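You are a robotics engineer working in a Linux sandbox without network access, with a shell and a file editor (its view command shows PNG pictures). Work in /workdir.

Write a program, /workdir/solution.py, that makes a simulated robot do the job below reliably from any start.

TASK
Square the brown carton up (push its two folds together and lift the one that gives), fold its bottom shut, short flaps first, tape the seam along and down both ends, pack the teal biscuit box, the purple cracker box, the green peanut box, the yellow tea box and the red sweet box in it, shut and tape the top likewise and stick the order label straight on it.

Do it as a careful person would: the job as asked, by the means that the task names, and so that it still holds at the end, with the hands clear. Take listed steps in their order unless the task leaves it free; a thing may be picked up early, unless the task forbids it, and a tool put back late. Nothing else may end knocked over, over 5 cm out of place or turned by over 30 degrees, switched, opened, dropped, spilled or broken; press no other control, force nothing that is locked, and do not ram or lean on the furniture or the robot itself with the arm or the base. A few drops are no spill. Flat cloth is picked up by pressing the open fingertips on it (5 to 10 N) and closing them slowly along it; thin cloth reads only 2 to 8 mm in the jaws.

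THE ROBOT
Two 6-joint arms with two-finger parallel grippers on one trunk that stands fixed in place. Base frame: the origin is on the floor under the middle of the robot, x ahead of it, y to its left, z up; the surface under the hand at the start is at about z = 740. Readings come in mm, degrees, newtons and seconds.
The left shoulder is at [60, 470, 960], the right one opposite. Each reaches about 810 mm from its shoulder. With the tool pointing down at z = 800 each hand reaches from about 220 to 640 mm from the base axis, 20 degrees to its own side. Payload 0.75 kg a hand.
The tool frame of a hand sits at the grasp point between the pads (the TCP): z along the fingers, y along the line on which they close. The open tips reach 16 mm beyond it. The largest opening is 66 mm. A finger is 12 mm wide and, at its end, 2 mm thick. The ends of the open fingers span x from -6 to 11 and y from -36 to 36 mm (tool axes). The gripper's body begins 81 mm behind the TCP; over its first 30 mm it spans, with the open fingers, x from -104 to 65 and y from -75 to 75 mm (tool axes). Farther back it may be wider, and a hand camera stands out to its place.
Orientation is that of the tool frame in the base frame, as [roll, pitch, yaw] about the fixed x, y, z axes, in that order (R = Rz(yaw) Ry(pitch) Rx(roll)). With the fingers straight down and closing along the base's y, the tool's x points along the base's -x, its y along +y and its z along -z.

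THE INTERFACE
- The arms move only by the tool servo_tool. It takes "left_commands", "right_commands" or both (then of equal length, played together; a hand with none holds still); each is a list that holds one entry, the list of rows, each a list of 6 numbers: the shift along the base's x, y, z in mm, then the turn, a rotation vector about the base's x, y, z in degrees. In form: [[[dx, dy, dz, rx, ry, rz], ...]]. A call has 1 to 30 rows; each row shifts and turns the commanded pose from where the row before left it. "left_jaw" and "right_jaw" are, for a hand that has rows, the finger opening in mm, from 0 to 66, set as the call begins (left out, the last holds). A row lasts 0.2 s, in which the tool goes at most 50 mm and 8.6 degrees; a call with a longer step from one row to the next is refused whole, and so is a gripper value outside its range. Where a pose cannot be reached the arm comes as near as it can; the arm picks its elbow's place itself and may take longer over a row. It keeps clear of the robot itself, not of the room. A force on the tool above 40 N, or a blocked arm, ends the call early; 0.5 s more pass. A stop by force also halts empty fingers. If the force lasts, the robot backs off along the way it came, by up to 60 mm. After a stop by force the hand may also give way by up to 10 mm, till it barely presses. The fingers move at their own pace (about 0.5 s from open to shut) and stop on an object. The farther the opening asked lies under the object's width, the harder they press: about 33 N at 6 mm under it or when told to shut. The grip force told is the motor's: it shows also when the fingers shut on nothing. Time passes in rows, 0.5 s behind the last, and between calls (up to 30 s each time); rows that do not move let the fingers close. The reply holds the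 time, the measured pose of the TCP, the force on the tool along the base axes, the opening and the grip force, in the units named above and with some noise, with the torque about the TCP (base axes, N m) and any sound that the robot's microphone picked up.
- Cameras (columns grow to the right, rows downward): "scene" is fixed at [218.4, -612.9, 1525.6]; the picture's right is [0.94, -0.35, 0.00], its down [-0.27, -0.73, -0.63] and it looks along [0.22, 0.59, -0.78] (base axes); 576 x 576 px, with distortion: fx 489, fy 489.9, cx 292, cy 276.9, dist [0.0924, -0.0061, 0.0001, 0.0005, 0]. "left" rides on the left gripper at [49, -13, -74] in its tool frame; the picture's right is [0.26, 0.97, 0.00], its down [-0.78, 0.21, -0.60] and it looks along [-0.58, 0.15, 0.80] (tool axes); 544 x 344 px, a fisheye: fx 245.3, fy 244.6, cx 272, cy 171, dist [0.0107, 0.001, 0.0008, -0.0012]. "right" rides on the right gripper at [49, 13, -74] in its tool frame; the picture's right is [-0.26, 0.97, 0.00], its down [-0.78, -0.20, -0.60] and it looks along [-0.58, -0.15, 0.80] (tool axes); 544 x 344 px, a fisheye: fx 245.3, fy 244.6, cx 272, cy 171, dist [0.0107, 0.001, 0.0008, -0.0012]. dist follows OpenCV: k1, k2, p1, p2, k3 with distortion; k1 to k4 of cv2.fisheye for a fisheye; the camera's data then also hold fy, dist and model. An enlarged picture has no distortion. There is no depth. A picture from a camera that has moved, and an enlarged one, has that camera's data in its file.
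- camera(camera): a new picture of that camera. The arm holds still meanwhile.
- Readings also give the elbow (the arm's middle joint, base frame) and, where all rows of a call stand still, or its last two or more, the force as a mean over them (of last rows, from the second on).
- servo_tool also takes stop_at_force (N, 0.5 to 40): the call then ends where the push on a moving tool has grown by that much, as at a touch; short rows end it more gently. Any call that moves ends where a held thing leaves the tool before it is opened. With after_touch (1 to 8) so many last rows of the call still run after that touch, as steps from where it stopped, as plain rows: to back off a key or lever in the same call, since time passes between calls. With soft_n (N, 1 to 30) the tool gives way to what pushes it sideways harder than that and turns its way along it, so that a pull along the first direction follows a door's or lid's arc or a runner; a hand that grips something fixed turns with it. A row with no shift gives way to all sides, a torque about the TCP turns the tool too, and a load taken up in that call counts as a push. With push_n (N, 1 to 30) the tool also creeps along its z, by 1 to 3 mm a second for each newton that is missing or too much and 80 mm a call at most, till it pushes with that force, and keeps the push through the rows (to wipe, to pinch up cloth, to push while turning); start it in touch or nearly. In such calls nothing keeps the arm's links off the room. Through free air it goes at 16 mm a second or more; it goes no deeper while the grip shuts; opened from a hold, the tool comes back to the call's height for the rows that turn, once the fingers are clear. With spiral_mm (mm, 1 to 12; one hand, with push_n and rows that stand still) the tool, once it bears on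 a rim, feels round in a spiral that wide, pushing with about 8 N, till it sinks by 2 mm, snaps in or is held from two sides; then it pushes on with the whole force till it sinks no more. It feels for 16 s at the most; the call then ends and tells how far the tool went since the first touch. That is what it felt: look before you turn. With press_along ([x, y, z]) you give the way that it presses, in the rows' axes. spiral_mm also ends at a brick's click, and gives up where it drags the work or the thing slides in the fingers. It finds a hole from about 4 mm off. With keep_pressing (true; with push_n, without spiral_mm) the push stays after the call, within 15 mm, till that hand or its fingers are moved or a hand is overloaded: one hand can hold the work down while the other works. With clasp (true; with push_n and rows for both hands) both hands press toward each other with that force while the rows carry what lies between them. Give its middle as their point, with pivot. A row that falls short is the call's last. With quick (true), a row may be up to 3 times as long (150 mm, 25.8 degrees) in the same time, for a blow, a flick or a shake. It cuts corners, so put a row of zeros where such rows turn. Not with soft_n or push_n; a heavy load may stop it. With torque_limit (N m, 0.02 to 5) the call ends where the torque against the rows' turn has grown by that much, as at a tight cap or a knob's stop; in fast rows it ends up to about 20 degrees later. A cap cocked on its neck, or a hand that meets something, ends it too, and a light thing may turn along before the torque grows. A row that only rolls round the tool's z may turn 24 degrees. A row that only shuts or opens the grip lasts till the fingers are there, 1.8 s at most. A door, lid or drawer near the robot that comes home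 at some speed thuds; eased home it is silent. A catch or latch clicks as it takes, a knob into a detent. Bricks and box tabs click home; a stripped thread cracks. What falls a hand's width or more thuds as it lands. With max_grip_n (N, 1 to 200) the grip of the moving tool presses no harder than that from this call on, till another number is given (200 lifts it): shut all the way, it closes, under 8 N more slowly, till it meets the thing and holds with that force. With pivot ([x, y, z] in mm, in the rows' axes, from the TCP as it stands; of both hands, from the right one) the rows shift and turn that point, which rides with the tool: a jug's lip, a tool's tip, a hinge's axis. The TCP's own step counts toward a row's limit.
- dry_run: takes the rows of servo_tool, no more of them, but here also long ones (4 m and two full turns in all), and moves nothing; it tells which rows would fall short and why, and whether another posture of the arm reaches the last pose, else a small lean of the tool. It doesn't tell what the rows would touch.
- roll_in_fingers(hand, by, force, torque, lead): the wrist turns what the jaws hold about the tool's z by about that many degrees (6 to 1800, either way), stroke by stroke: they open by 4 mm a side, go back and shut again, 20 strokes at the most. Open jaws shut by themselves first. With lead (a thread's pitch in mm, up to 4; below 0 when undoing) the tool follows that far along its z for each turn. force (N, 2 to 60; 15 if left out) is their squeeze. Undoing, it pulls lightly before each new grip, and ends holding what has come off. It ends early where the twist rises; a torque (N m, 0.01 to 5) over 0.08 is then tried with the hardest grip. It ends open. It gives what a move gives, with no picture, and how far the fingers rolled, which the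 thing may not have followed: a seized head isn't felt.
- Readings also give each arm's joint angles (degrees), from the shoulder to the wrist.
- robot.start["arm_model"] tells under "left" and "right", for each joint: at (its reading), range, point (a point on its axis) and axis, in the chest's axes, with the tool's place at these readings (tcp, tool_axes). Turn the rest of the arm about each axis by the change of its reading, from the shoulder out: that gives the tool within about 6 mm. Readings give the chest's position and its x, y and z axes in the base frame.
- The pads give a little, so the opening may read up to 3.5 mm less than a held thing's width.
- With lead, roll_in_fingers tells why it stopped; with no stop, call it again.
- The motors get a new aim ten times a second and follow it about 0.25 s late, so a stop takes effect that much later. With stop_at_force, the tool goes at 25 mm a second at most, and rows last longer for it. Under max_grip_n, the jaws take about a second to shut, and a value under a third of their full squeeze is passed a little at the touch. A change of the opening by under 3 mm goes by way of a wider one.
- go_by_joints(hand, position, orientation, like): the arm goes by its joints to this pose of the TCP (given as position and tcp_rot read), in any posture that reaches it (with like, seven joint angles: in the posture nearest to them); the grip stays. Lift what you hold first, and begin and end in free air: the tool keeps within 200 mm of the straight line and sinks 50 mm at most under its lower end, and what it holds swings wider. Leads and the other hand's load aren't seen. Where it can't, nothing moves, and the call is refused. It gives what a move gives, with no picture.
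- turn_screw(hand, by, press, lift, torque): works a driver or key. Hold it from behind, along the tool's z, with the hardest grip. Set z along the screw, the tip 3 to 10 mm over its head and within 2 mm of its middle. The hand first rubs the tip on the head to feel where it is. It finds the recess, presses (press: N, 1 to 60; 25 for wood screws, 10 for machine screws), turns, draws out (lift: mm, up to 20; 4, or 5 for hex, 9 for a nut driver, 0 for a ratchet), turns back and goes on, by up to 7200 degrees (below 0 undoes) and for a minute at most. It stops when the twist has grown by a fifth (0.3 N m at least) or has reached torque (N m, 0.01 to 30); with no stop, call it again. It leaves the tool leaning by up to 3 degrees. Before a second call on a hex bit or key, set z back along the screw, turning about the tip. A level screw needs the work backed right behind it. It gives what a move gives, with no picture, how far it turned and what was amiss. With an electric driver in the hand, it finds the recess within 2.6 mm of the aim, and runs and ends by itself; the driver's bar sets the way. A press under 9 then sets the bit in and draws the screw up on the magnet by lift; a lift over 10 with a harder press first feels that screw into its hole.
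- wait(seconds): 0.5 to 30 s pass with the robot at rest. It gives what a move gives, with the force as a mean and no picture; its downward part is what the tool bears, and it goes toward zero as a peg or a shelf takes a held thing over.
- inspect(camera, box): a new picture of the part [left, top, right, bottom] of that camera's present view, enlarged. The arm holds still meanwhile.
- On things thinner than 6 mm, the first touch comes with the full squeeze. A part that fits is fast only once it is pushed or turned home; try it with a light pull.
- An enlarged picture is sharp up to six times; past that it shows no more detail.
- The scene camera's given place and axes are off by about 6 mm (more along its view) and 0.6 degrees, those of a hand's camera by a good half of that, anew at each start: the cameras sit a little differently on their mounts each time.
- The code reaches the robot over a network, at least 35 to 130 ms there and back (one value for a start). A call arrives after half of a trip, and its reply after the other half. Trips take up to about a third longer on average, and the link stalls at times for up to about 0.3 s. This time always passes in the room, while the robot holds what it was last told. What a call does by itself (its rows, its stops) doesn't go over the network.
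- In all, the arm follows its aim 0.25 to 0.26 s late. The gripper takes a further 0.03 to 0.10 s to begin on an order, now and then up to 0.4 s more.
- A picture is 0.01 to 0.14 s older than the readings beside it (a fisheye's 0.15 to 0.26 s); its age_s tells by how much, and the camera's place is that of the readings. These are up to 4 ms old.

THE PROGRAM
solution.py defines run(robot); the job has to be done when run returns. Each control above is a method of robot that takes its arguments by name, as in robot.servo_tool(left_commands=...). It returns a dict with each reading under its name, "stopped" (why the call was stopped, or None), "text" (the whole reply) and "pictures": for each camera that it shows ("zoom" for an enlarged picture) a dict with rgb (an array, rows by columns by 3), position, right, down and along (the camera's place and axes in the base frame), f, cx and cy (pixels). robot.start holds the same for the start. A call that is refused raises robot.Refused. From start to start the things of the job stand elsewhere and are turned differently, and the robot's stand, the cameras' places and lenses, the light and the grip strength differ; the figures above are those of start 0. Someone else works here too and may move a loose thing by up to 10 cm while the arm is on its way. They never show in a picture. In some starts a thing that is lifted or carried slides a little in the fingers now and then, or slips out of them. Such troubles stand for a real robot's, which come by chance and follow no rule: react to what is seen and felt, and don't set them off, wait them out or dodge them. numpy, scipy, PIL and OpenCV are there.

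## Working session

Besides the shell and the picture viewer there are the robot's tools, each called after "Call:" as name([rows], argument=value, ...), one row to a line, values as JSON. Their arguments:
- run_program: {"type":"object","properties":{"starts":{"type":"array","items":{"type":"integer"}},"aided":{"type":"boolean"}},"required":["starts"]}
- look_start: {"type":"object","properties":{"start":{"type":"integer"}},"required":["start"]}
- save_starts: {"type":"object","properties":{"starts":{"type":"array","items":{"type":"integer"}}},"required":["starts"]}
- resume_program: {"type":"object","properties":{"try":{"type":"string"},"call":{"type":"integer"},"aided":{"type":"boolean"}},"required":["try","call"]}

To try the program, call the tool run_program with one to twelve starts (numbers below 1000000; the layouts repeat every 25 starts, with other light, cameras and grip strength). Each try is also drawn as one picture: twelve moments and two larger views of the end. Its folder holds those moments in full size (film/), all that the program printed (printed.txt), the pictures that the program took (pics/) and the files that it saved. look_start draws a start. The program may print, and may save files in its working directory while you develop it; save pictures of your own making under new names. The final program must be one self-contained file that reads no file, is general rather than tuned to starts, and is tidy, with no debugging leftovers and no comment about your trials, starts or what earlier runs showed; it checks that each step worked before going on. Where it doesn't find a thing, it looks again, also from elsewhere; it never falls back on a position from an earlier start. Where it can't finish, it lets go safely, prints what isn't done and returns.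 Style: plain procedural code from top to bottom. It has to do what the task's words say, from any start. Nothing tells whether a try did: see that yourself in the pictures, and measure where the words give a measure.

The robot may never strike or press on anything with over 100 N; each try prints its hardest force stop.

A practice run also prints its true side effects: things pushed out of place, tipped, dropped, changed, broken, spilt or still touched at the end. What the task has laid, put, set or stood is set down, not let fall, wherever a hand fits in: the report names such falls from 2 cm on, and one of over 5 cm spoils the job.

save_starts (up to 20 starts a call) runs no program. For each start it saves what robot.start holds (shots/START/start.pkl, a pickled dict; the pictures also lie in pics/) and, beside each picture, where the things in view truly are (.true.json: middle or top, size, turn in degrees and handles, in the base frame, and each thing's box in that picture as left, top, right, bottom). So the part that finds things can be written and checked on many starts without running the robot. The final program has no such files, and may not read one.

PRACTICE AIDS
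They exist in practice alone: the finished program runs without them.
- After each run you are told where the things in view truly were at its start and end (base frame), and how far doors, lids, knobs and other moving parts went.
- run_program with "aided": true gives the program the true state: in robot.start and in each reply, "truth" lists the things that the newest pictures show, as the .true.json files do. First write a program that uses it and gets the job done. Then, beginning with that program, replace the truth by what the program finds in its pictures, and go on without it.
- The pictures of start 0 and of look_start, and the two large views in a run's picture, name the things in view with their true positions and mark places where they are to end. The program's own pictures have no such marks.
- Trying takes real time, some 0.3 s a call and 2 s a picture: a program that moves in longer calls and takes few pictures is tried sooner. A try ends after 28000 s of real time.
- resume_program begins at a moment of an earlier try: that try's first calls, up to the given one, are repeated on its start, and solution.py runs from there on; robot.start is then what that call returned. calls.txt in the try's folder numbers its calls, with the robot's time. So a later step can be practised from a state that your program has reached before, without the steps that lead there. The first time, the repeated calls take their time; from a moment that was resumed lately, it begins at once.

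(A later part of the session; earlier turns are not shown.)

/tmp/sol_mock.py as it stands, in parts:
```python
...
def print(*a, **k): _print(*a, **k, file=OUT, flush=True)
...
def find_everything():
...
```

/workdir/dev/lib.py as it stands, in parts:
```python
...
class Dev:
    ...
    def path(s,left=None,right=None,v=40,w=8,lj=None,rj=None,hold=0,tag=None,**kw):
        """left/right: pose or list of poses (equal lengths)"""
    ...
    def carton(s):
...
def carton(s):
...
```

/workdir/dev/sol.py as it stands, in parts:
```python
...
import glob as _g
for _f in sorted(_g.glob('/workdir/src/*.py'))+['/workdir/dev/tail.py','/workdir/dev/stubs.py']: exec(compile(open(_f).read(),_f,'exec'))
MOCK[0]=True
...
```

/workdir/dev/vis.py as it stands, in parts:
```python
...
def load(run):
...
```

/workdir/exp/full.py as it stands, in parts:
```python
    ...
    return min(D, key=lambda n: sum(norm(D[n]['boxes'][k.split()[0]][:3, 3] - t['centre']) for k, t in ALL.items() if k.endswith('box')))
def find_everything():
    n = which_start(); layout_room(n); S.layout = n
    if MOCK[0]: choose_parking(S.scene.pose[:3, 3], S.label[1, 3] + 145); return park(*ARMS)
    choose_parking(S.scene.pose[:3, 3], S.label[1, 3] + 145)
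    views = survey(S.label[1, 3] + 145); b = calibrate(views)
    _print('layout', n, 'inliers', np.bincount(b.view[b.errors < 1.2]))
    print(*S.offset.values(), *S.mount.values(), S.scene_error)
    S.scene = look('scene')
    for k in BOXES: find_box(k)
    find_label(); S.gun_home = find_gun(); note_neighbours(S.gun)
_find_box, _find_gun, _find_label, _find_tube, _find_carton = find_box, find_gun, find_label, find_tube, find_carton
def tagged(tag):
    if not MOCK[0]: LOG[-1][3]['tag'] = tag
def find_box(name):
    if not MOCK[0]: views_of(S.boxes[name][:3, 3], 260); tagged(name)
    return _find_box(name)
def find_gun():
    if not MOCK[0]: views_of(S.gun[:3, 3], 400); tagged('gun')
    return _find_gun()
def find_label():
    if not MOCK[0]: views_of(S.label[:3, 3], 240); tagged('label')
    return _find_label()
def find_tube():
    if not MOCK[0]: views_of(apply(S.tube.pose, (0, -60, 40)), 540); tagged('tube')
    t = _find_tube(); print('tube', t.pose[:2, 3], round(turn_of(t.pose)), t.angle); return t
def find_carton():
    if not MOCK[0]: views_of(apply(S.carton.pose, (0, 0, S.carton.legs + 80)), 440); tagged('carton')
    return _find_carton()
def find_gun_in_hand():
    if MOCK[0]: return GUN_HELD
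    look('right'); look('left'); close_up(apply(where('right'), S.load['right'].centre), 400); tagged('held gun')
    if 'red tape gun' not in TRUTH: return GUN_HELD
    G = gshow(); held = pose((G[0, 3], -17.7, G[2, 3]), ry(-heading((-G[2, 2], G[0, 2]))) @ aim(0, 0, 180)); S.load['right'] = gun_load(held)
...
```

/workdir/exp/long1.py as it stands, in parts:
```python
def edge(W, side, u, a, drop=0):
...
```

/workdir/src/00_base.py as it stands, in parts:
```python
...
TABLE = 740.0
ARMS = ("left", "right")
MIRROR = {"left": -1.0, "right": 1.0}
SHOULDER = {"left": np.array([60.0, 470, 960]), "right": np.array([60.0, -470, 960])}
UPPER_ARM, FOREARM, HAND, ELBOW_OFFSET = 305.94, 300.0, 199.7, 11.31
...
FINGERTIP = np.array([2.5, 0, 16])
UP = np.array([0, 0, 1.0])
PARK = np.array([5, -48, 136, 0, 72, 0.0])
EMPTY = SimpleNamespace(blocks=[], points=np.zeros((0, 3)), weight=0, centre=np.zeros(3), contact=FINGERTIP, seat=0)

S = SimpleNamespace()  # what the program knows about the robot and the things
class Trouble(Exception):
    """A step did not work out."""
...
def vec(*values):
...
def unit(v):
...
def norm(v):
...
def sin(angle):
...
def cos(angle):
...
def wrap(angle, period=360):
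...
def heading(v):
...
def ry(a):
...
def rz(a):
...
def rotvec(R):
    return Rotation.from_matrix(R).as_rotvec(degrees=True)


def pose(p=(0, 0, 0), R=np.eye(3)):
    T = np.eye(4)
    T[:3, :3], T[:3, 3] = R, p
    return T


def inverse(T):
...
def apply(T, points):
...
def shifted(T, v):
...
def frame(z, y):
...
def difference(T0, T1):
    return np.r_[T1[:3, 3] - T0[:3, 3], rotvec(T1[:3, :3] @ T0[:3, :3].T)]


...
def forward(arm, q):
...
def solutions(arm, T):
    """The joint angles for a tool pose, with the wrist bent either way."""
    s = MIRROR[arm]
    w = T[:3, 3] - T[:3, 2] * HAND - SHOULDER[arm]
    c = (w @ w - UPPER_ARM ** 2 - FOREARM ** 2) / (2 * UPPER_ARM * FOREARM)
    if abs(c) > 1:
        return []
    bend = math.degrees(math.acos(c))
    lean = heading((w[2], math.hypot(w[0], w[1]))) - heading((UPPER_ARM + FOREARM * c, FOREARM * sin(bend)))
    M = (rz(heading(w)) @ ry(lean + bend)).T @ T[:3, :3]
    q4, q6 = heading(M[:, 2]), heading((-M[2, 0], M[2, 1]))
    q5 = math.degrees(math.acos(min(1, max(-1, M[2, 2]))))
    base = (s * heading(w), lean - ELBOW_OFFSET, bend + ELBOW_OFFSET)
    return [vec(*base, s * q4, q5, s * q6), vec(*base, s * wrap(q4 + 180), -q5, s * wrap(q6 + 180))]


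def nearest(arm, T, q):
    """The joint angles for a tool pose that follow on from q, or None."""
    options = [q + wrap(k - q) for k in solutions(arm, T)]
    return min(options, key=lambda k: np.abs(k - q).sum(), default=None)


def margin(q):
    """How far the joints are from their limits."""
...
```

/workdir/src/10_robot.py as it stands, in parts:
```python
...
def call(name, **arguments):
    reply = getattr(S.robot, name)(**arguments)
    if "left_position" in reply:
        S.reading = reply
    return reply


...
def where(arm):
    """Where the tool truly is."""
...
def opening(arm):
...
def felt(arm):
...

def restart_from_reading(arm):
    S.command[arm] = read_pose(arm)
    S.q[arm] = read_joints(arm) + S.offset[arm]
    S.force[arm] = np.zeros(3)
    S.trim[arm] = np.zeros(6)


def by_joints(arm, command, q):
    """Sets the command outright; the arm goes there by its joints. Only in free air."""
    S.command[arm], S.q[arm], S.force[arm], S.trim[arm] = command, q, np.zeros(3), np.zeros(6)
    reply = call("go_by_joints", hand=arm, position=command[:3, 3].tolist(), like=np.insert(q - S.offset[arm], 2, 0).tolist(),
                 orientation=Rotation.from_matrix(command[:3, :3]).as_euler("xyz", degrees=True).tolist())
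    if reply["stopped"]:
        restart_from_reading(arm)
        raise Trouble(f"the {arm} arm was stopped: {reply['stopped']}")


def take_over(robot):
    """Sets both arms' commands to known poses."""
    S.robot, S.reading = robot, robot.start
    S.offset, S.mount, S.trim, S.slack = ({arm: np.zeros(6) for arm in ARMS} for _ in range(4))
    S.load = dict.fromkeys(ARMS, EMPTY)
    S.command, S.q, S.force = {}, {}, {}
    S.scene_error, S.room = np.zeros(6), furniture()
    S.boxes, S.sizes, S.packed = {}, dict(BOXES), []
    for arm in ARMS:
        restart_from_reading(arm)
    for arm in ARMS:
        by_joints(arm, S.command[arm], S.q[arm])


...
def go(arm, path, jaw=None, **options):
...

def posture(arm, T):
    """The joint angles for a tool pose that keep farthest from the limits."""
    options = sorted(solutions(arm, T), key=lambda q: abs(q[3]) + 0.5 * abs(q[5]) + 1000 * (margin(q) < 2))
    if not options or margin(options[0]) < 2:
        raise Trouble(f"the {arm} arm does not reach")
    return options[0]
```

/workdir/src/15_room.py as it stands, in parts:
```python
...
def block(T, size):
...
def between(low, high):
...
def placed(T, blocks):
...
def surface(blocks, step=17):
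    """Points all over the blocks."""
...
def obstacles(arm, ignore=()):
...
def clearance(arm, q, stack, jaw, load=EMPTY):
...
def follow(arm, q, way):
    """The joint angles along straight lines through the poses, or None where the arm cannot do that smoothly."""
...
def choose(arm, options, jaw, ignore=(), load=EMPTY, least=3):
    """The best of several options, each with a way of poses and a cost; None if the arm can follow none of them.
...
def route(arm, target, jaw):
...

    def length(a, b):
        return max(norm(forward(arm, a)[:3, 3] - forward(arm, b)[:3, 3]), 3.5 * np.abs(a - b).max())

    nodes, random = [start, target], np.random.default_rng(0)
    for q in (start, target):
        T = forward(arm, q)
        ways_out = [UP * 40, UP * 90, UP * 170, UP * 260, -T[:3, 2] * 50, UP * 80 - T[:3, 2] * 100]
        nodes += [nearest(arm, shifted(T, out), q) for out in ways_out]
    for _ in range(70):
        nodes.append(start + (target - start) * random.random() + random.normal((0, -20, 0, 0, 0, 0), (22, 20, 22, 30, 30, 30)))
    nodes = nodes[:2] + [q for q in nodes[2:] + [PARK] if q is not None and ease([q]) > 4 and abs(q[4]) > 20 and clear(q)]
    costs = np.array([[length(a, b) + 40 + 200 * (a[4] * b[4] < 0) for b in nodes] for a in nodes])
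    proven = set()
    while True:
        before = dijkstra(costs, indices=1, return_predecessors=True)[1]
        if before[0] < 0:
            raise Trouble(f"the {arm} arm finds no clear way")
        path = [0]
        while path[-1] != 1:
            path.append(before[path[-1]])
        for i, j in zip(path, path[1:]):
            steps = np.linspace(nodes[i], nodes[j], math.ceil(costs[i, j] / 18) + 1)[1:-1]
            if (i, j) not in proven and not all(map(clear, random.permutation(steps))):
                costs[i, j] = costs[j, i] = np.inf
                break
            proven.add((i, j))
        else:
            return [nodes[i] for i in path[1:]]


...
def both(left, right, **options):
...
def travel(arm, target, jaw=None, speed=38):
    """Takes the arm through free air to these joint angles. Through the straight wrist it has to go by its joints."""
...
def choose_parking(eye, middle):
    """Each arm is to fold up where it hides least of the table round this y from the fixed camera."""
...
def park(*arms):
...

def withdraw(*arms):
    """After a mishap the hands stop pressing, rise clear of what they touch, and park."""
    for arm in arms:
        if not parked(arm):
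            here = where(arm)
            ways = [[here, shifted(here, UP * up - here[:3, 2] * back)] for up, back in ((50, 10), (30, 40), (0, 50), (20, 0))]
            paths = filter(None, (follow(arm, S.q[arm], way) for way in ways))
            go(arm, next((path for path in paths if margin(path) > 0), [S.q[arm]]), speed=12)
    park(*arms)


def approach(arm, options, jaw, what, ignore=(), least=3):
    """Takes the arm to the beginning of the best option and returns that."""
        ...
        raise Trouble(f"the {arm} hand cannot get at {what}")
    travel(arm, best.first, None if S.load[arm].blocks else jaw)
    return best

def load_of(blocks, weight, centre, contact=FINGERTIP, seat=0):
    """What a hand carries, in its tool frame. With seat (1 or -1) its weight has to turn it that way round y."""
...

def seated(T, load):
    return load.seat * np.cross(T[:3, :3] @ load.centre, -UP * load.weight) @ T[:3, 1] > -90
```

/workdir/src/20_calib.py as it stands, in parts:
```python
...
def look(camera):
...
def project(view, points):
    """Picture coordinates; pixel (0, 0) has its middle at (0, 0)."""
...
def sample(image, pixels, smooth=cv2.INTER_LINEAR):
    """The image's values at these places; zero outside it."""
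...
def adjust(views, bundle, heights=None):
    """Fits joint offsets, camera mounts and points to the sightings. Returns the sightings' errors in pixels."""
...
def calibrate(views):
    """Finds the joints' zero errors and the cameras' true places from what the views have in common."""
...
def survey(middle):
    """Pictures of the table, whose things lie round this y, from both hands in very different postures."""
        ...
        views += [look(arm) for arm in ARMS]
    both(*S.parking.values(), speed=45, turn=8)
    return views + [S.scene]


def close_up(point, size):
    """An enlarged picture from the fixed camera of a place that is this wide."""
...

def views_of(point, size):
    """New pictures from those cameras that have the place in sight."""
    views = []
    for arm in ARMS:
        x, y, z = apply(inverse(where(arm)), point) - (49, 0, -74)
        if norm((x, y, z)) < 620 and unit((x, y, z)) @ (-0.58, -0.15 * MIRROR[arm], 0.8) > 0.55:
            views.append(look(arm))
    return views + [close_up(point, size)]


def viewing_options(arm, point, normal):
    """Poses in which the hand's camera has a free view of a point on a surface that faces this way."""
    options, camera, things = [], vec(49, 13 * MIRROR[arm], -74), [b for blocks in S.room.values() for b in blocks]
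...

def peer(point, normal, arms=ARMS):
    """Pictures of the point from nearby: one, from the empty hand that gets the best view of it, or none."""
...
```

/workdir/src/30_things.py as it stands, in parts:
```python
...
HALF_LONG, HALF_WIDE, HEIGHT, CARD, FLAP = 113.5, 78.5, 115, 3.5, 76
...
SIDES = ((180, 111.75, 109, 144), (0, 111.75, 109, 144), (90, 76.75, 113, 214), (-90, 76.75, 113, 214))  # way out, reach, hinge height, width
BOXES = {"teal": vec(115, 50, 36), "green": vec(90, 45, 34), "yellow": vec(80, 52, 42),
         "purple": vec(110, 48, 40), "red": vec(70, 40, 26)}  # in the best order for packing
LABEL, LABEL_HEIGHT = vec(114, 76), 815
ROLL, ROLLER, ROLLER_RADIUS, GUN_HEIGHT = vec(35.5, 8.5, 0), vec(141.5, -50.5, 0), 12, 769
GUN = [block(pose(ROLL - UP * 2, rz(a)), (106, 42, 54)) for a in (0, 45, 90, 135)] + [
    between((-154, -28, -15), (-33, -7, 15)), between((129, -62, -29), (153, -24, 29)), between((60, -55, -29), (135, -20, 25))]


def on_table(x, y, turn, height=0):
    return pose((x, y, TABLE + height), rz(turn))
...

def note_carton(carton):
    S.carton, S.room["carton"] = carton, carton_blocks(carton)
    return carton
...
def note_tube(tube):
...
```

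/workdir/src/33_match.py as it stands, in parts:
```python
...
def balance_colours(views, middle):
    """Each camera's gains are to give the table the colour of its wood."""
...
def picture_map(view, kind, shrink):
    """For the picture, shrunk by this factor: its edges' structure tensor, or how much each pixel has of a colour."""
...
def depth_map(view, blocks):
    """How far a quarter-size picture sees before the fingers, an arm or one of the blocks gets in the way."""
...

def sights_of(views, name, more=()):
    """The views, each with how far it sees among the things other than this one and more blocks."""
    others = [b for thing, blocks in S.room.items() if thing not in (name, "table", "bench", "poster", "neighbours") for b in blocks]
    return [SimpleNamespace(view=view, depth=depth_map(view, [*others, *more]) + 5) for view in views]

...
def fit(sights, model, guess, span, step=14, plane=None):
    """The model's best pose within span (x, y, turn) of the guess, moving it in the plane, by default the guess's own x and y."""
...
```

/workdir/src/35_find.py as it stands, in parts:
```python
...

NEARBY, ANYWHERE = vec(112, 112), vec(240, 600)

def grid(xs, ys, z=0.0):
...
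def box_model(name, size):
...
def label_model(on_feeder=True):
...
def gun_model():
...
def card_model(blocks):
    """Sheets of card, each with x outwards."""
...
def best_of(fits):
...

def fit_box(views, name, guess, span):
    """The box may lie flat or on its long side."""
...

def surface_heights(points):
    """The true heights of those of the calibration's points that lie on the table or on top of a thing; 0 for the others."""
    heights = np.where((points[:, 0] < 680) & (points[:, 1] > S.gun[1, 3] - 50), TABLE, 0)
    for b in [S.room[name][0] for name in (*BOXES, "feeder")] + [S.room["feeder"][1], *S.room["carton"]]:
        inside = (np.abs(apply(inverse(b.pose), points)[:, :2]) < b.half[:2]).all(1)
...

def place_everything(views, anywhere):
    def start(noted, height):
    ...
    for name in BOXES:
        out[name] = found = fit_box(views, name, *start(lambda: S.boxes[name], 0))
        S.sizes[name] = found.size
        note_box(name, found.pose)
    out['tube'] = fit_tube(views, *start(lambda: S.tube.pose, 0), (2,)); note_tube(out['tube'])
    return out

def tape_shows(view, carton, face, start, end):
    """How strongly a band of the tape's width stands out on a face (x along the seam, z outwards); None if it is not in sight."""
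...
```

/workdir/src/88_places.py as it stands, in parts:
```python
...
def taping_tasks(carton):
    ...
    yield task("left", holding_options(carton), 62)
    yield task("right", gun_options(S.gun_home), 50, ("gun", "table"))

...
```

View /workdir/view/m.png

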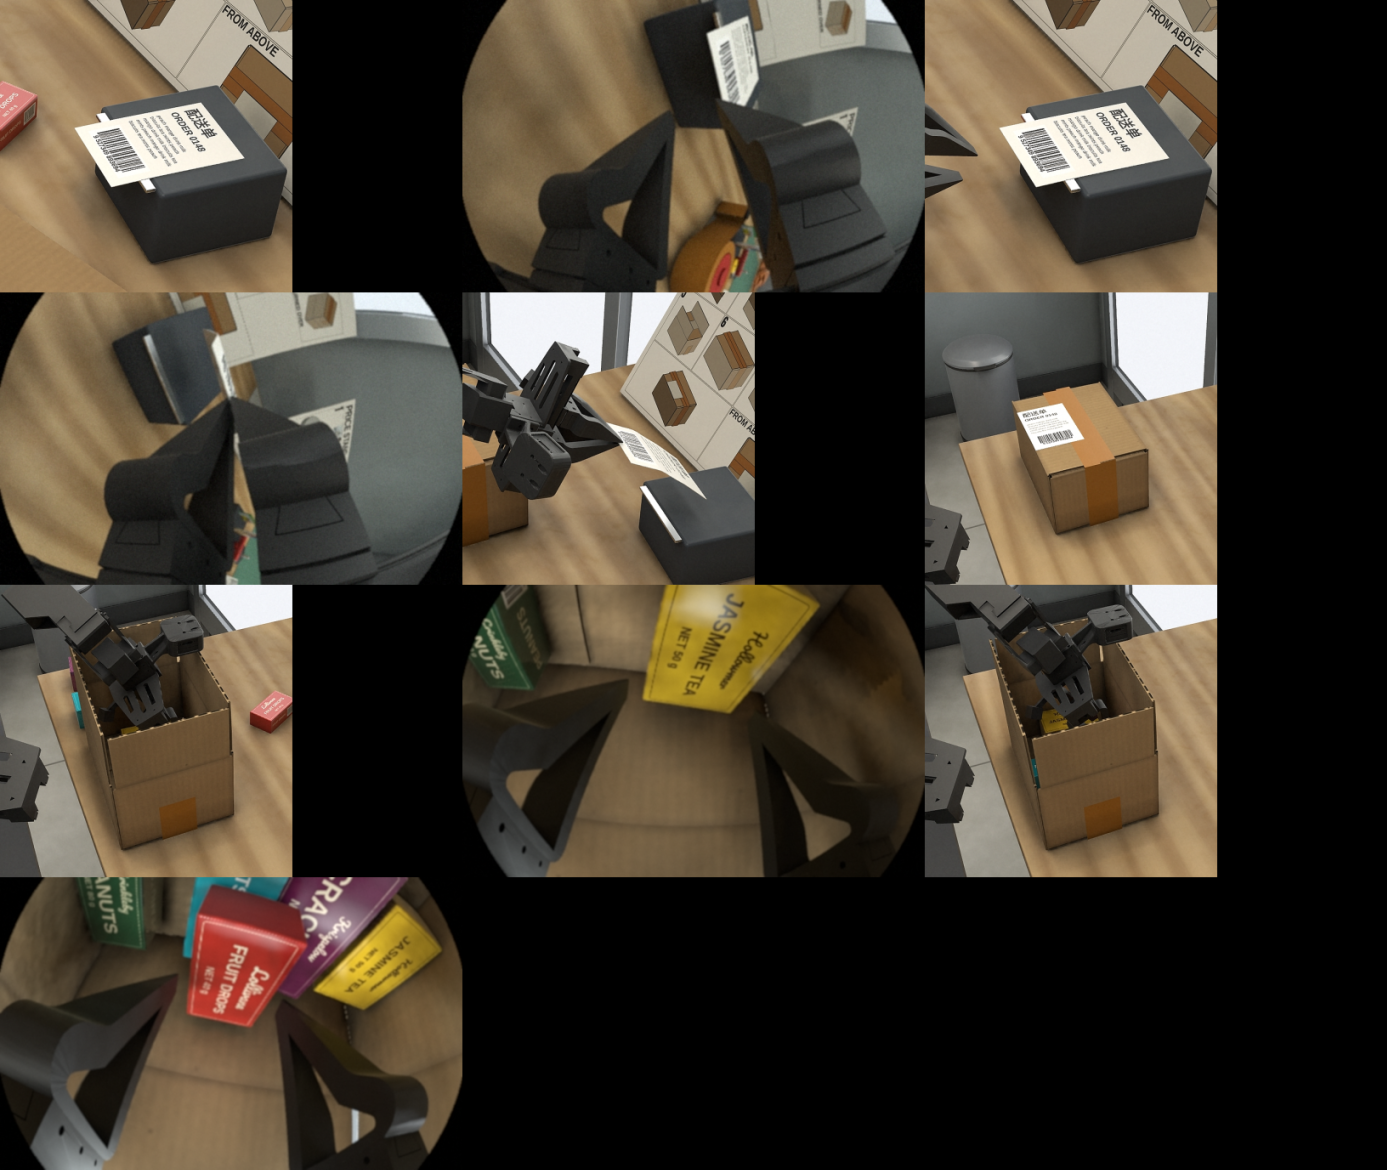

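```bash
cd /workdir && mkdir -p old && cp -r src old/src_0345 && python3 - <<'E'
import re,glob
def sub(f,a,b,n=1):
    s=open(f).read(); assert a in s,(f,a); open(f,'w').write(s.replace(a,b) if n==0 else s.replace(a,b,n))
# ---- base
f='src/00_base.py'
sub(f,"    return Rotation.from_matrix(R).as_rotvec(degrees=True)","    return np.degrees(cv2.Rodrigues(R)[0][:, 0])")
sub(f,"EMPTY = SimpleNamespace(blocks=[], points","EMPTY = SimpleNamespace(name=None, blocks=[], points")
sub(f,"    return np.r_[T1[:3, 3] - T0[:3, 3], rotvec(T1[:3, :3] @ T0[:3, :3].T)]","    return np.concatenate([T1[:3, 3] - T0[:3, 3], rotvec(T1[:3, :3] @ T0[:3, :3].T)])")
sub(f,"    T = np.eye(4)\n    T[:3, :3], T[:3, 3] = R, p\n","    T = np.zeros((4, 4))\n    T[:3, :3], T[:3, 3], T[3, 3] = R, p, 1\n")
sub(f,"""    w = T[:3, 3] - T[:3, 2] * HAND - SHOULDER[arm]
    c = (w @ w - UPPER_ARM ** 2 - FOREARM ** 2) / (2 * UPPER_ARM * FOREARM)
""","""    x, y, z = (T[:3, 3] - T[:3, 2] * HAND - SHOULDER[arm]).tolist()
    c = (x * x + y * y + z * z - UPPER_ARM ** 2 - FOREARM ** 2) / (2 * UPPER_ARM * FOREARM)
""")
sub(f,"""    bend = math.degrees(math.acos(c))
    lean = heading((w[2], math.hypot(w[0], w[1]))) - heading((UPPER_ARM + FOREARM * c, FOREARM * sin(bend)))
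    M = (rz(heading(w)) @ ry(lean + bend)).T @ T[:3, :3]
    q4, q6 = heading(M[:, 2]), heading((-M[2, 0], M[2, 1]))
    q5 = math.degrees(math.acos(min(1, max(-1, M[2, 2]))))
    base = (s * heading(w), lean - ELBOW_OFFSET, bend + ELBOW_OFFSET)
""","""    swing, bend = heading((x, y)), math.degrees(math.acos(c))
    lean = heading((z, math.hypot(x, y))) - heading((UPPER_ARM + FOREARM * c, FOREARM * sin(bend)))
    M = (ry(-lean - bend) @ rz(-swing) @ T[:3, :3]).tolist()
    q4, q6 = heading((M[0][2], M[1][2])), heading((-M[2][0], M[2][1]))
    q5 = math.degrees(math.acos(min(1, max(-1, M[2][2]))))
    base = (s * swing, lean - ELBOW_OFFSET, bend + ELBOW_OFFSET)
""")
sub(f,'''    options = [q + wrap(k - q) for k in solutions(arm, T)]
    return min(options, key=lambda k: np.abs(k - q).sum(), default=None)
''','''    if not (options := solutions(arm, T)):
        return None
    changes = wrap(np.array(options) - q)
    return q + changes[np.abs(changes).sum(1).argmin()]
''')
# ---- robot
f='src/10_robot.py'
sub(f,'''    reply = getattr(S.robot, name)(**arguments)
''','''    try:
        reply = getattr(S.robot, name)(**arguments)
    except S.robot.Refused as refusal:
        raise Trouble(f"the robot refused: {refusal}") from refusal
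''')
sub(f,'''    S.command[arm], S.q[arm], S.force[arm], S.trim[arm] = command, q, np.zeros(3), np.zeros(6)
    reply = call("go_by_joints", hand=arm, position=command[:3, 3].tolist(), like=np.insert(q - S.offset[arm], 2, 0).tolist(),
                 orientation=Rotation.from_matrix(command[:3, :3]).as_euler("xyz", degrees=True).tolist())
''','''    reply = call("go_by_joints", hand=arm, position=command[:3, 3].tolist(), like=np.insert(q - S.offset[arm], 2, 0).tolist(),
                 orientation=Rotation.from_matrix(command[:3, :3]).as_euler("xyz", degrees=True).tolist())
    S.command[arm], S.q[arm], S.force[arm], S.trim[arm] = command, q, np.zeros(3), np.zeros(6)
''')
sub(f,"    S.boxes, S.sizes, S.packed = {}, dict(BOXES), []\n","    S.place, S.sizes, S.packed, S.doubts = {}, dict(BOXES), [], []\n")
s=open(f).read(); s=s[:s.index("\n\ndef posture(arm, T)")]; open(f,'w').write(s)
for f in glob.glob('src/*.py'):
    s=open(f).read()
    s=s.replace('S.boxes[','S.place[').replace('S.gun_home','S.place["gun"]').replace('"feeder"','"label"')
    s=re.sub(r'S\.gun\b','S.place["gun"]',s); s=re.sub(r'S\.label\b','S.place["label"]',s); s=re.sub(r'S\.tube\b','S.carton',s)
    s=s.replace('note_tube(','note_carton(')
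    open(f,'w').write(s)
E
grep -n "posture(\|S.boxes\|felt(" src/*.py
```

```text
src/10_robot.py:39:def felt(arm):
src/40_square.py:109:    name = min(S.boxes, key=lambda name: norm(S.place[name][:3, 3] - apply(S.carton.pose, (0, 130, 0))))
```

```bash
cd /workdir && cat > /tmp/edit1.py <<'E'
def sub(f,a,b,n=1):
    s=open(f).read(); assert a in s,(f,a); open(f,'w').write(s.replace(a,b) if n==0 else s.replace(a,b,n))
def cut(f,a,b,new):
    """replaces from a up to (not including) b; b None = end"""
    s=open(f).read(); i=s.index(a); j=len(s) if b is None else s.index(b,i+1); open(f,'w').write(s[:i]+new+s[j:])
E
python3 - <<'E'
exec(open('/tmp/edit1.py').read())
sub('src/10_robot.py',"    S.place, S.sizes, S.packed, S.doubts = {}, dict(BOXES), [], []\n","""    S.place, S.home, S.sizes, S.rivals, S.mislaid = {}, {}, dict(BOXES), [], set()
    S.packed, S.doubts, S.random = [], [], np.random.default_rng(0)
""")
cut('src/10_robot.py','def felt(arm)','def restart_from','')
f='src/15_room.py'
sub(f,'''    def length(a, b):
        return max(norm(forward(arm, a)[:3, 3] - forward(arm, b)[:3, 3]), 3.5 * np.abs(a - b).max())

    nodes, random = [start, target], np.random.default_rng(0)
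''','''    nodes = [start, target]
''')
sub(f,"random.random() + random.normal","S.random.random() + S.random.normal")
sub(f,'''    costs = np.array([[length(a, b) + 40 + 200 * (a[4] * b[4] < 0) for b in nodes] for a in nodes])
    proven = set()
''','''    nodes, tools = np.array(nodes), np.array([forward(arm, q)[:3, 3] for q in nodes])
    lengths = np.maximum(norm(tools - tools[:, None]), 3.5 * np.abs(nodes - nodes[:, None]).max(-1))
    costs, proven = lengths + 40 + 200 * (np.outer(nodes[:, 4], nodes[:, 4]) < 0), set()
''')
sub(f,"all(map(clear, random.permutation","all(map(clear, S.random.permutation")
cut(f,'def withdraw(*arms)','def approach','''def back_off(arm):
    """The hand stops pressing, lets go of what it does not carry, and gets clear of what it touches."""
    if S.load[arm].name in (None, "carton"):
        S.load[arm] = EMPTY
        go(arm, S.q[arm], min(66, opening(arm) + 26), hold=2, max_grip_n=200)
    here, stack = where(arm), obstacles(arm)
    ways = [[here, shifted(here, UP * up - here[:3, 2] * back)] for up, back in ((55, 10), (35, 40), (0, 55), (20, 0))]
    paths = [path for way in ways if (path := follow(arm, S.q[arm], way)) and margin(path) > 0]
    rooms = [sum(min(clearance(arm, path[k], stack, opening(arm), S.load[arm]), 15) for k in (1, -1)) for path in paths]
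    go(arm, paths[np.argmax(rooms)] if paths else S.q[arm], speed=12)


''')
cut(f,'def load_of','def seated','''def load_of(name, blocks, weight, centre, contact=FINGERTIP, seat=0):
    """What a hand carries, in its tool frame. With seat (1 or -1) its weight has to turn it that way round y."""
    return SimpleNamespace(name=name, blocks=blocks, points=surface(blocks, 22), weight=weight, centre=centre, contact=contact, seat=seat)


''')
sub(f,'''    travel(arm, best.first, None if S.load[arm].blocks else jaw)''','''    travel(arm, best.first, None if S.load[arm].name else jaw)''')
f='src/20_calib.py'
sub(f,'''    both(*S.parking.values(), speed=45, turn=8)
    return views + [S.scene]''','''    both(*S.parking.values(), speed=45, turn=8)
    S.scene = look("scene")
    return views + [S.scene]''')
cut(f,'def views_of','def viewing_options','''def views_of(point, size):
    """New pictures from those cameras that have the place in sight. The hands' cameras lag, so they come last."""
    views = [close_up(point, size)]
    for arm in ARMS:
        x, y, z = apply(inverse(where(arm)), point) - (49, 0, -74)
        if norm((x, y, z)) < 520 and unit((x, y, z)) @ (-0.58, -0.15 * MIRROR[arm], 0.8) > 0.55:
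            call("wait", seconds=0.5)
            views.append(look(arm))
    return views


''')
cut(f,'def peer',None,'''def peer(point, normal):
    """Pictures of the point from nearby: one, from the idle hand that gets the best view of it, or none."""
    idle = [arm for arm in ARMS if not S.load[arm].name and not S.force[arm].any()]
    ranked = [(best.score, arm, best.first) for arm in idle if (best := choose(arm, viewing_options(arm, point, normal), 66, least=14))]
    if not ranked:
        return []
    _, arm, q = max(ranked)
    travel(arm, q, 66)
    call("wait", seconds=0.5)
    view = look(arm)
    park(arm)
    return [view]
''')
sub(f,'''    """New pictures from those cameras that have the place in sight. The hands' cameras lag, so they come last."""''','''    """New pictures from those cameras that have the place in sight. The hands' cameras lag."""''')
f='src/30_things.py'
cut(f,'def on_table',None,'''FEEDER = [between((-36, -58, -75), (88, 58, 0)), between((-57, -38, -2), (0, 38, 0))]  # in the label's frame, which overhangs at -x


def on_table(x, y, turn, height=0):
    return pose((x, y, TABLE + height), rz(turn))


def turn_of(T):
    return heading(T[:3, 0])


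def lying(T, angle):
    """A lying carton's frame is on the table under its lowest wall, with x towards its top end and y towards the left fold.

    Its angle is that of the short walls: 2 when flat, 90 when square.
    """
    return SimpleNamespace(pose=T, angle=angle, legs=None)


def standing(T, legs, flaps=(0, 0, 0, 0)):
    return SimpleNamespace(pose=T, legs=legs, flaps=list(flaps))


def changed(carton, **fields):
    return SimpleNamespace(**{**vars(carton), **fields})


def with_flaps(carton, angles):
    return changed(carton, flaps=[angles.get(side, angle) for side, angle in enumerate(carton.flaps)])


def flap_frame(carton, side, angle):
    """On the middle of a flap's hinge: x out of its outer face, z towards its free edge."""
    way_out, reach, height, _ = SIDES[side]
    return carton.pose @ pose(UP * (carton.legs + height), rz(way_out)) @ pose((reach, 0, 0), ry(-angle))


def tube_blocks(tube):
    rise = vec(0, -cos(tube.angle), sin(tube.angle)) * 150
    corners, blocks = [vec(0, 110, CARD), vec(0, -110, CARD), vec(0, -110, CARD) + rise, vec(0, 110, CARD) + rise], []
    for a, b in zip(corners, corners[1:] + corners[:1]):
        wall = tube.pose @ pose((a + b) / 2, frame((1, 0, 0), a - b))
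        for along, length, slit in ((0, HEIGHT - 8, 0), (-92.5, 78, 6), (92.5, 78, 6)):
            blocks.append(block(wall @ pose((CARD / 2, 0, along)), (CARD, norm(b - a) - slit, length)))
    return blocks


def carton_blocks(carton):
    """The carton's sheets of card, each with x outwards."""
    if carton.legs is None:
        return tube_blocks(carton)
    blocks = [block(carton.pose @ pose(UP * (carton.legs + CARD), ry(90)), (2 * CARD, 2 * HALF_WIDE, 2 * HALF_LONG))]
    for side, angle in enumerate(carton.flaps):
        height, width = carton.legs + SIDES[side][2], SIDES[side][3]
        blocks.append(block(flap_frame(carton, side, 0) @ pose(-UP * height / 2), (CARD, width + 13, height)))
        blocks.append(block(flap_frame(carton, side, angle) @ pose(UP * FLAP / 2), (CARD, width, FLAP)))
    return blocks


def note_carton(carton):
    S.carton, S.place["carton"], S.room["carton"] = carton, carton.pose, carton_blocks(carton)


def note_place(name, T):
    S.place[name] = T
    S.room[name] = [block(T, S.sizes[name])] if name in BOXES else placed(T, GUN if name == "gun" else FEEDER)


def note_neighbours():
    """The things of another job stand to the right of the gun: a low tray in front, taller parts behind it."""
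    y = S.place["gun"][1, 3]
    S.room["neighbours"] = [between((200, -1200, 700), (900, y - 90, 792)), between((480, -1200, 700), (900, y - 108, 862))]
''')
sub(f,'''(135, -20, 25))]


FEEDER''','''(135, -20, 25))]
FEEDER''')
f='src/33_match.py'
sub(f,'''    return [SimpleNamespace(view=view, depth=depth_map(view, [*others, *more]) + 5) for view in views]''','''    others += [b for arm in ARMS if S.load[arm].name != name for b in placed(where(arm), S.load[arm].blocks)]
    return [SimpleNamespace(view=view, depth=depth_map(view, others) + 5) for view in views]''')
sub(f,'''def sights_of(views, name, more=()):
    """The views, each with how far it sees among the things other than this one and more blocks."""''','''def sights_of(views, name):
    """The views, each with how far it sees among the things other than this one."""''')
f='src/35_find.py'
sub(f,"NEARBY, ANYWHERE = vec(112, 112), vec(240, 600)","NEARBY, ANYWHERE, TABLE_MIDDLE = (112, 112), (240, 600), vec(500, -130)")
cut(f,'def fit_box','def surface_heights','''def spot_box(name, sights, guess, span):
    """The box may lie flat or, less likely, on its long side."""
    fits = []
    for size, favour in ((BOXES[name], 1), (BOXES[name][[0, 2, 1]], 0.9)):
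        found = fit(sights, box_model(name, size), on_table(*guess[:2, 3], turn_of(guess), size[2] / 2), (*span, 90))
        fits.append(changed(found, size=size, score=found.score * favour))
    best = best_of(fits)
    if seen := best.score > 12 and best.parts[1][0] > 0.3:
        S.sizes[name] = best.size
        note_place(name, best.pose)
    return seen


def spot_carton(sights, guess, span):
    """The carton is in the state that was noted or in one of its rivals."""
    def fitted(carton, span, step, handicap=0):
        found = fit(sights, card_model(carton_blocks(changed(carton, pose=np.eye(4)))), carton.pose, span, step)
        return changed(found, carton=changed(carton, pose=found.pose), score=found.score - handicap)

    best = fitted(changed(S.carton, pose=guess), (*span, 30), 20)
    for rival in S.rivals:
        if rival.legs is not None and rival.legs == best.carton.legs:
            best = best_of([best, fitted(changed(rival, pose=best.pose), (10, 10, 2), 5, RIVAL_HANDICAP)])
        else:
            best = best_of([best, fitted(changed(rival, pose=shifted(rival.pose, (guess - S.carton.pose)[:3, 3])), (*span, 30), 20)])
    for change in (8, 4, 2) if S.rivals and best.carton.legs is None else ():
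        angles = [angle for angle in best.carton.angle + vec(-change, change) if angle >= 7]
        best = best_of([best] + [fitted(changed(best.carton, angle=angle), (10, 10, 2), 5) for angle in angles])
    if seen := best.score > 10 and best.parts[0][0] > 0.22 and best.parts[1][0] > 0.7:
        note_carton(best.carton)
        S.rivals = []
    return seen


def spot(name, views, span=NEARBY):
    """Notes where the views show the thing, if they do so within this span of its last place. Tells whether they do."""
    sights, guess = sights_of(views, name), S.place[name]
    if span == ANYWHERE:
        guess = pose((*TABLE_MIDDLE, guess[2, 3]), guess[:3, :3])
    if name == "carton":
        return spot_carton(sights, guess, span)
    if name in BOXES:
        return spot_box(name, sights, guess, span)
    found = fit(sights, gun_model() if name == "gun" else label_model(), guess, (*span, 40))
    if seen := found.score > 12 and found.parts[0][0] > 0.42 and found.parts[1][0] > 0.3:
        note_place(name, found.pose)
    return seen


def middle_of(name):
    return np.mean([b.pose[:3, 3] for b in S.room[name]], 0) if name == "carton" else S.place[name][:3, 3]


def views_near(name):
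    return views_of(middle_of(name), {"carton": 560, "gun": 480}.get(name, 330))


def find(name):
    """Finds the thing near its last place or else, with a hand's camera, anywhere on the table."""
    places = [middle_of(name)] + [vec(480, S.middle + y, TABLE) for y in (0, 220, -220)]
    if not (spot(name, views_near(name)) or any(spot(name, peer(at, UP) + [look("scene")], ANYWHERE) for at in places)):
        raise Trouble(f"{title(name)} was not found")
    S.mislaid.discard(name)


def title(name):
    return f"the {name} box" if name in BOXES else f"the {name}"


def look_again(name):
    """Someone may have moved the thing while the hand was on its way. Returns the small correction that its pose needs."""
    expected = S.place[name]
    if not spot(name, views_near(name)):
        S.mislaid.add(name)
    elif norm(difference(expected, S.place[name]) / (14, 14, 4, 7, 7, 7)) < 1:
        return S.place[name] @ inverse(expected)
    raise Trouble(f"{title(name)} is not where it was")


def close_in(arm, name, options, jaw, what=None, least=3):
    """Like approach, with the way corrected by a new look at the thing from there."""
    best = approach(arm, options, jaw, what or title(name), [name], least)
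    correction = look_again(name)
    return changed(best, way=[correction @ T for T in best.way])


''')
sub(f,"NEARBY, ANYWHERE, TABLE_MIDDLE = (112, 112), (240, 600), vec(500, -130)","NEARBY, ANYWHERE, TABLE_MIDDLE = (112, 112), (240, 600), vec(500, -130)\nRIVAL_HANDICAP = 3")
cut(f,'def place_everything','def tape_shows','''def find_everything():
    """Calibrates the arms and the cameras on pictures of the table, and finds the things in these pictures."""
    S.place = {name: on_table(*TABLE_MIDDLE, 0, height - TABLE) for name, height in (("label", LABEL_HEIGHT), ("gun", GUN_HEIGHT))}
    S.place.update({name: on_table(*TABLE_MIDDLE, 0) for name in (*BOXES, "carton")})
    S.carton, eye = lying(S.place["carton"], 2), vec(*S.robot.start["pictures"]["scene"]["position"])
    choose_parking(eye, TABLE_MIDDLE[1])
    both(*S.parking.values())
    S.scene = look("scene")
    balance_colours([S.scene], TABLE_MIDDLE[1])
    S.middle = S.place["label"][1, 3] + 145 if spot("label", [S.scene], ANYWHERE) else TABLE_MIDDLE[1]
    choose_parking(eye, S.middle)
    views = survey(S.middle)
    bundle = calibrate(views)
    balance_colours(views, S.middle)
    missing = [name for name in S.place if not spot(name, views, ANYWHERE)]
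    if not missing:
        adjust(views, bundle, surface_heights(bundle.points))
    for name in S.place:
        if name in missing or not spot(name, views, (28, 28)):
            find(name)
    note_neighbours()
    S.leftmost = max(S.place[name][1, 3] for name in BOXES) + 10


def colour_area(view, kind, T, half):
    """How many square millimetres of a level rectangle show this colour."""
    points = apply(T, grid(*(np.arange(-h, h, 4) for h in half)))
    pixels = project(view, points)
    return 16 * (sample(picture_map(view, kind, 1), pixels) * sample(view.free, pixels, cv2.INTER_NEAREST)).sum()


''')
sub(f,'def tape_shows(view, carton, face, start, end)','def tape_shows(view, face, start, end)')
sub(f,'''def middle_of(name):
    return np.mean([b.pose[:3, 3] for b in S.room[name]], 0) if name == "carton" else''','''def middle_of(name):
    return np.mean([b.pose[:3, 3] for b in carton_blocks(S.carton)], 0) if name == "carton" else''')
E
sed -n 1,12p src/40_square.py; python3 - <<'E'
import sys; sys.path.insert(0,'/workdir/dev')
import pickle, numpy as np
D=pickle.load(open('/workdir/dev/layouts.pkl','rb'))
import math
for n,d in D.items():
    h=lambda T: round(math.degrees(math.atan2(T[1,0],T[0,0])))
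    print(n,'F',d['F'][:2,3].round(),h(d['F']),'G',d['G'][:2,3].round(),h(d['G']),'L',d['L'][:2,3].round(),h(d['L']))
E
```

```text
# ---------------------------------------------------------------- squaring the carton up
# A lying carton's frame is on the table under its lowest wall, with x towards its top end and y towards the left fold.
# Its angle is that of the short walls: 2 when flat, 90 when square. Flat, it gives only if the fingertips' edges
# bear on the folds right between the two layers of card; pressed higher or lower, it lifts as a whole.

TIP_CORNERS = np.array([(x, y, 16) for x in (-3, 8) for y in (-2, 2)], float)
FINGER_SIDE = vec(-5.4, 0, 9.8)
OPENING = ((2, 12), (7, 17), (14, 20), (24, 18), (32, 11), (40, 7), (50, 5), (60, 4), (70, 4), (82, 3))  # angle, squeeze
LANDING_GAP, OVERFOLDING = 7, (88, 100, 112, 124, 135)

0 F [395. -79.] -6 G [ 523. -430.] 5 L [ 644. -261.] 5
1 F [ 419. -212.] -5 G [ 436. -551.] 6 L [ 638. -373.] -9
2 F [434.  50.] 0 G [ 456. -318.] -2 L [ 649. -145.] 0
3 F [ 451. -241.] -23 G [ 551. -589.] -5 L [ 630. -308.] 13
4 F [434. 100.] 0 G [ 473. -266.] 2 L [649. -95.] 0
5 F [395. -32.] -10 G [ 575. -346.] 3 L [ 629. -179.] -16
6 F [ 425. -118.] -20 G [ 511. -487.] 5 L [ 630. -317.] 3
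7 F [412. -12.] 4 G [ 518. -386.] -1 L [ 622. -222.] 1
8 F [347.  13.] 10 G [ 500. -375.] 16 L [ 637. -191.] 5
9 F [398.  49.] 7 G [ 548. -349.] -2 L [ 639. -126.] 2
10 F [435.  39.] -6 G [ 486. -308.] -4 L [ 633. -108.] -8
11 F [ 347. -158.] 17 G [ 424. -522.] 14 L [ 585. -325.] -1
12 F [362. -67.] -1 G [ 430. -450.] 0 L [ 616. -258.] 0
13 F [ 418. -159.] 1 G [ 500. -540.] 0 L [ 626. -325.] -7
14 F [407. -43.] -16 G [ 496. -390.] -8 L [ 619. -205.] -7
15 F [ 402. -193.] -18 G [ 510. -535.] -8 L [ 565. -354.] -2
16 F [372.  -7.] 2 G [ 522. -369.] -15 L [ 640. -134.] -3
17 F [ 436. -146.] 3 G [ 565. -472.] 2 L [ 627. -228.] -7
18 F [ 395. -105.] 5 G [ 517. -475.] 0 L [ 634. -298.] 5
19 F [478. -87.] -3 G [ 590. -399.] -13 L [ 683. -130.] -13
20 F [407.   4.] 17 G [ 480. -380.] 10 L [ 633. -195.] 7
21 F [434.  50.] 0 G [ 456. -318.] -2 L [ 649. -145.] 0
22 F [379.  66.] 4 G [ 470. -310.] 0 L [ 618. -134.] -1
23 F [ 434. -100.] 0 G [ 467. -473.] 3 L [ 649. -295.] 0
24 F [363. -19.] 20 G [ 471. -361.] 17 L [ 634. -106.] -7
```

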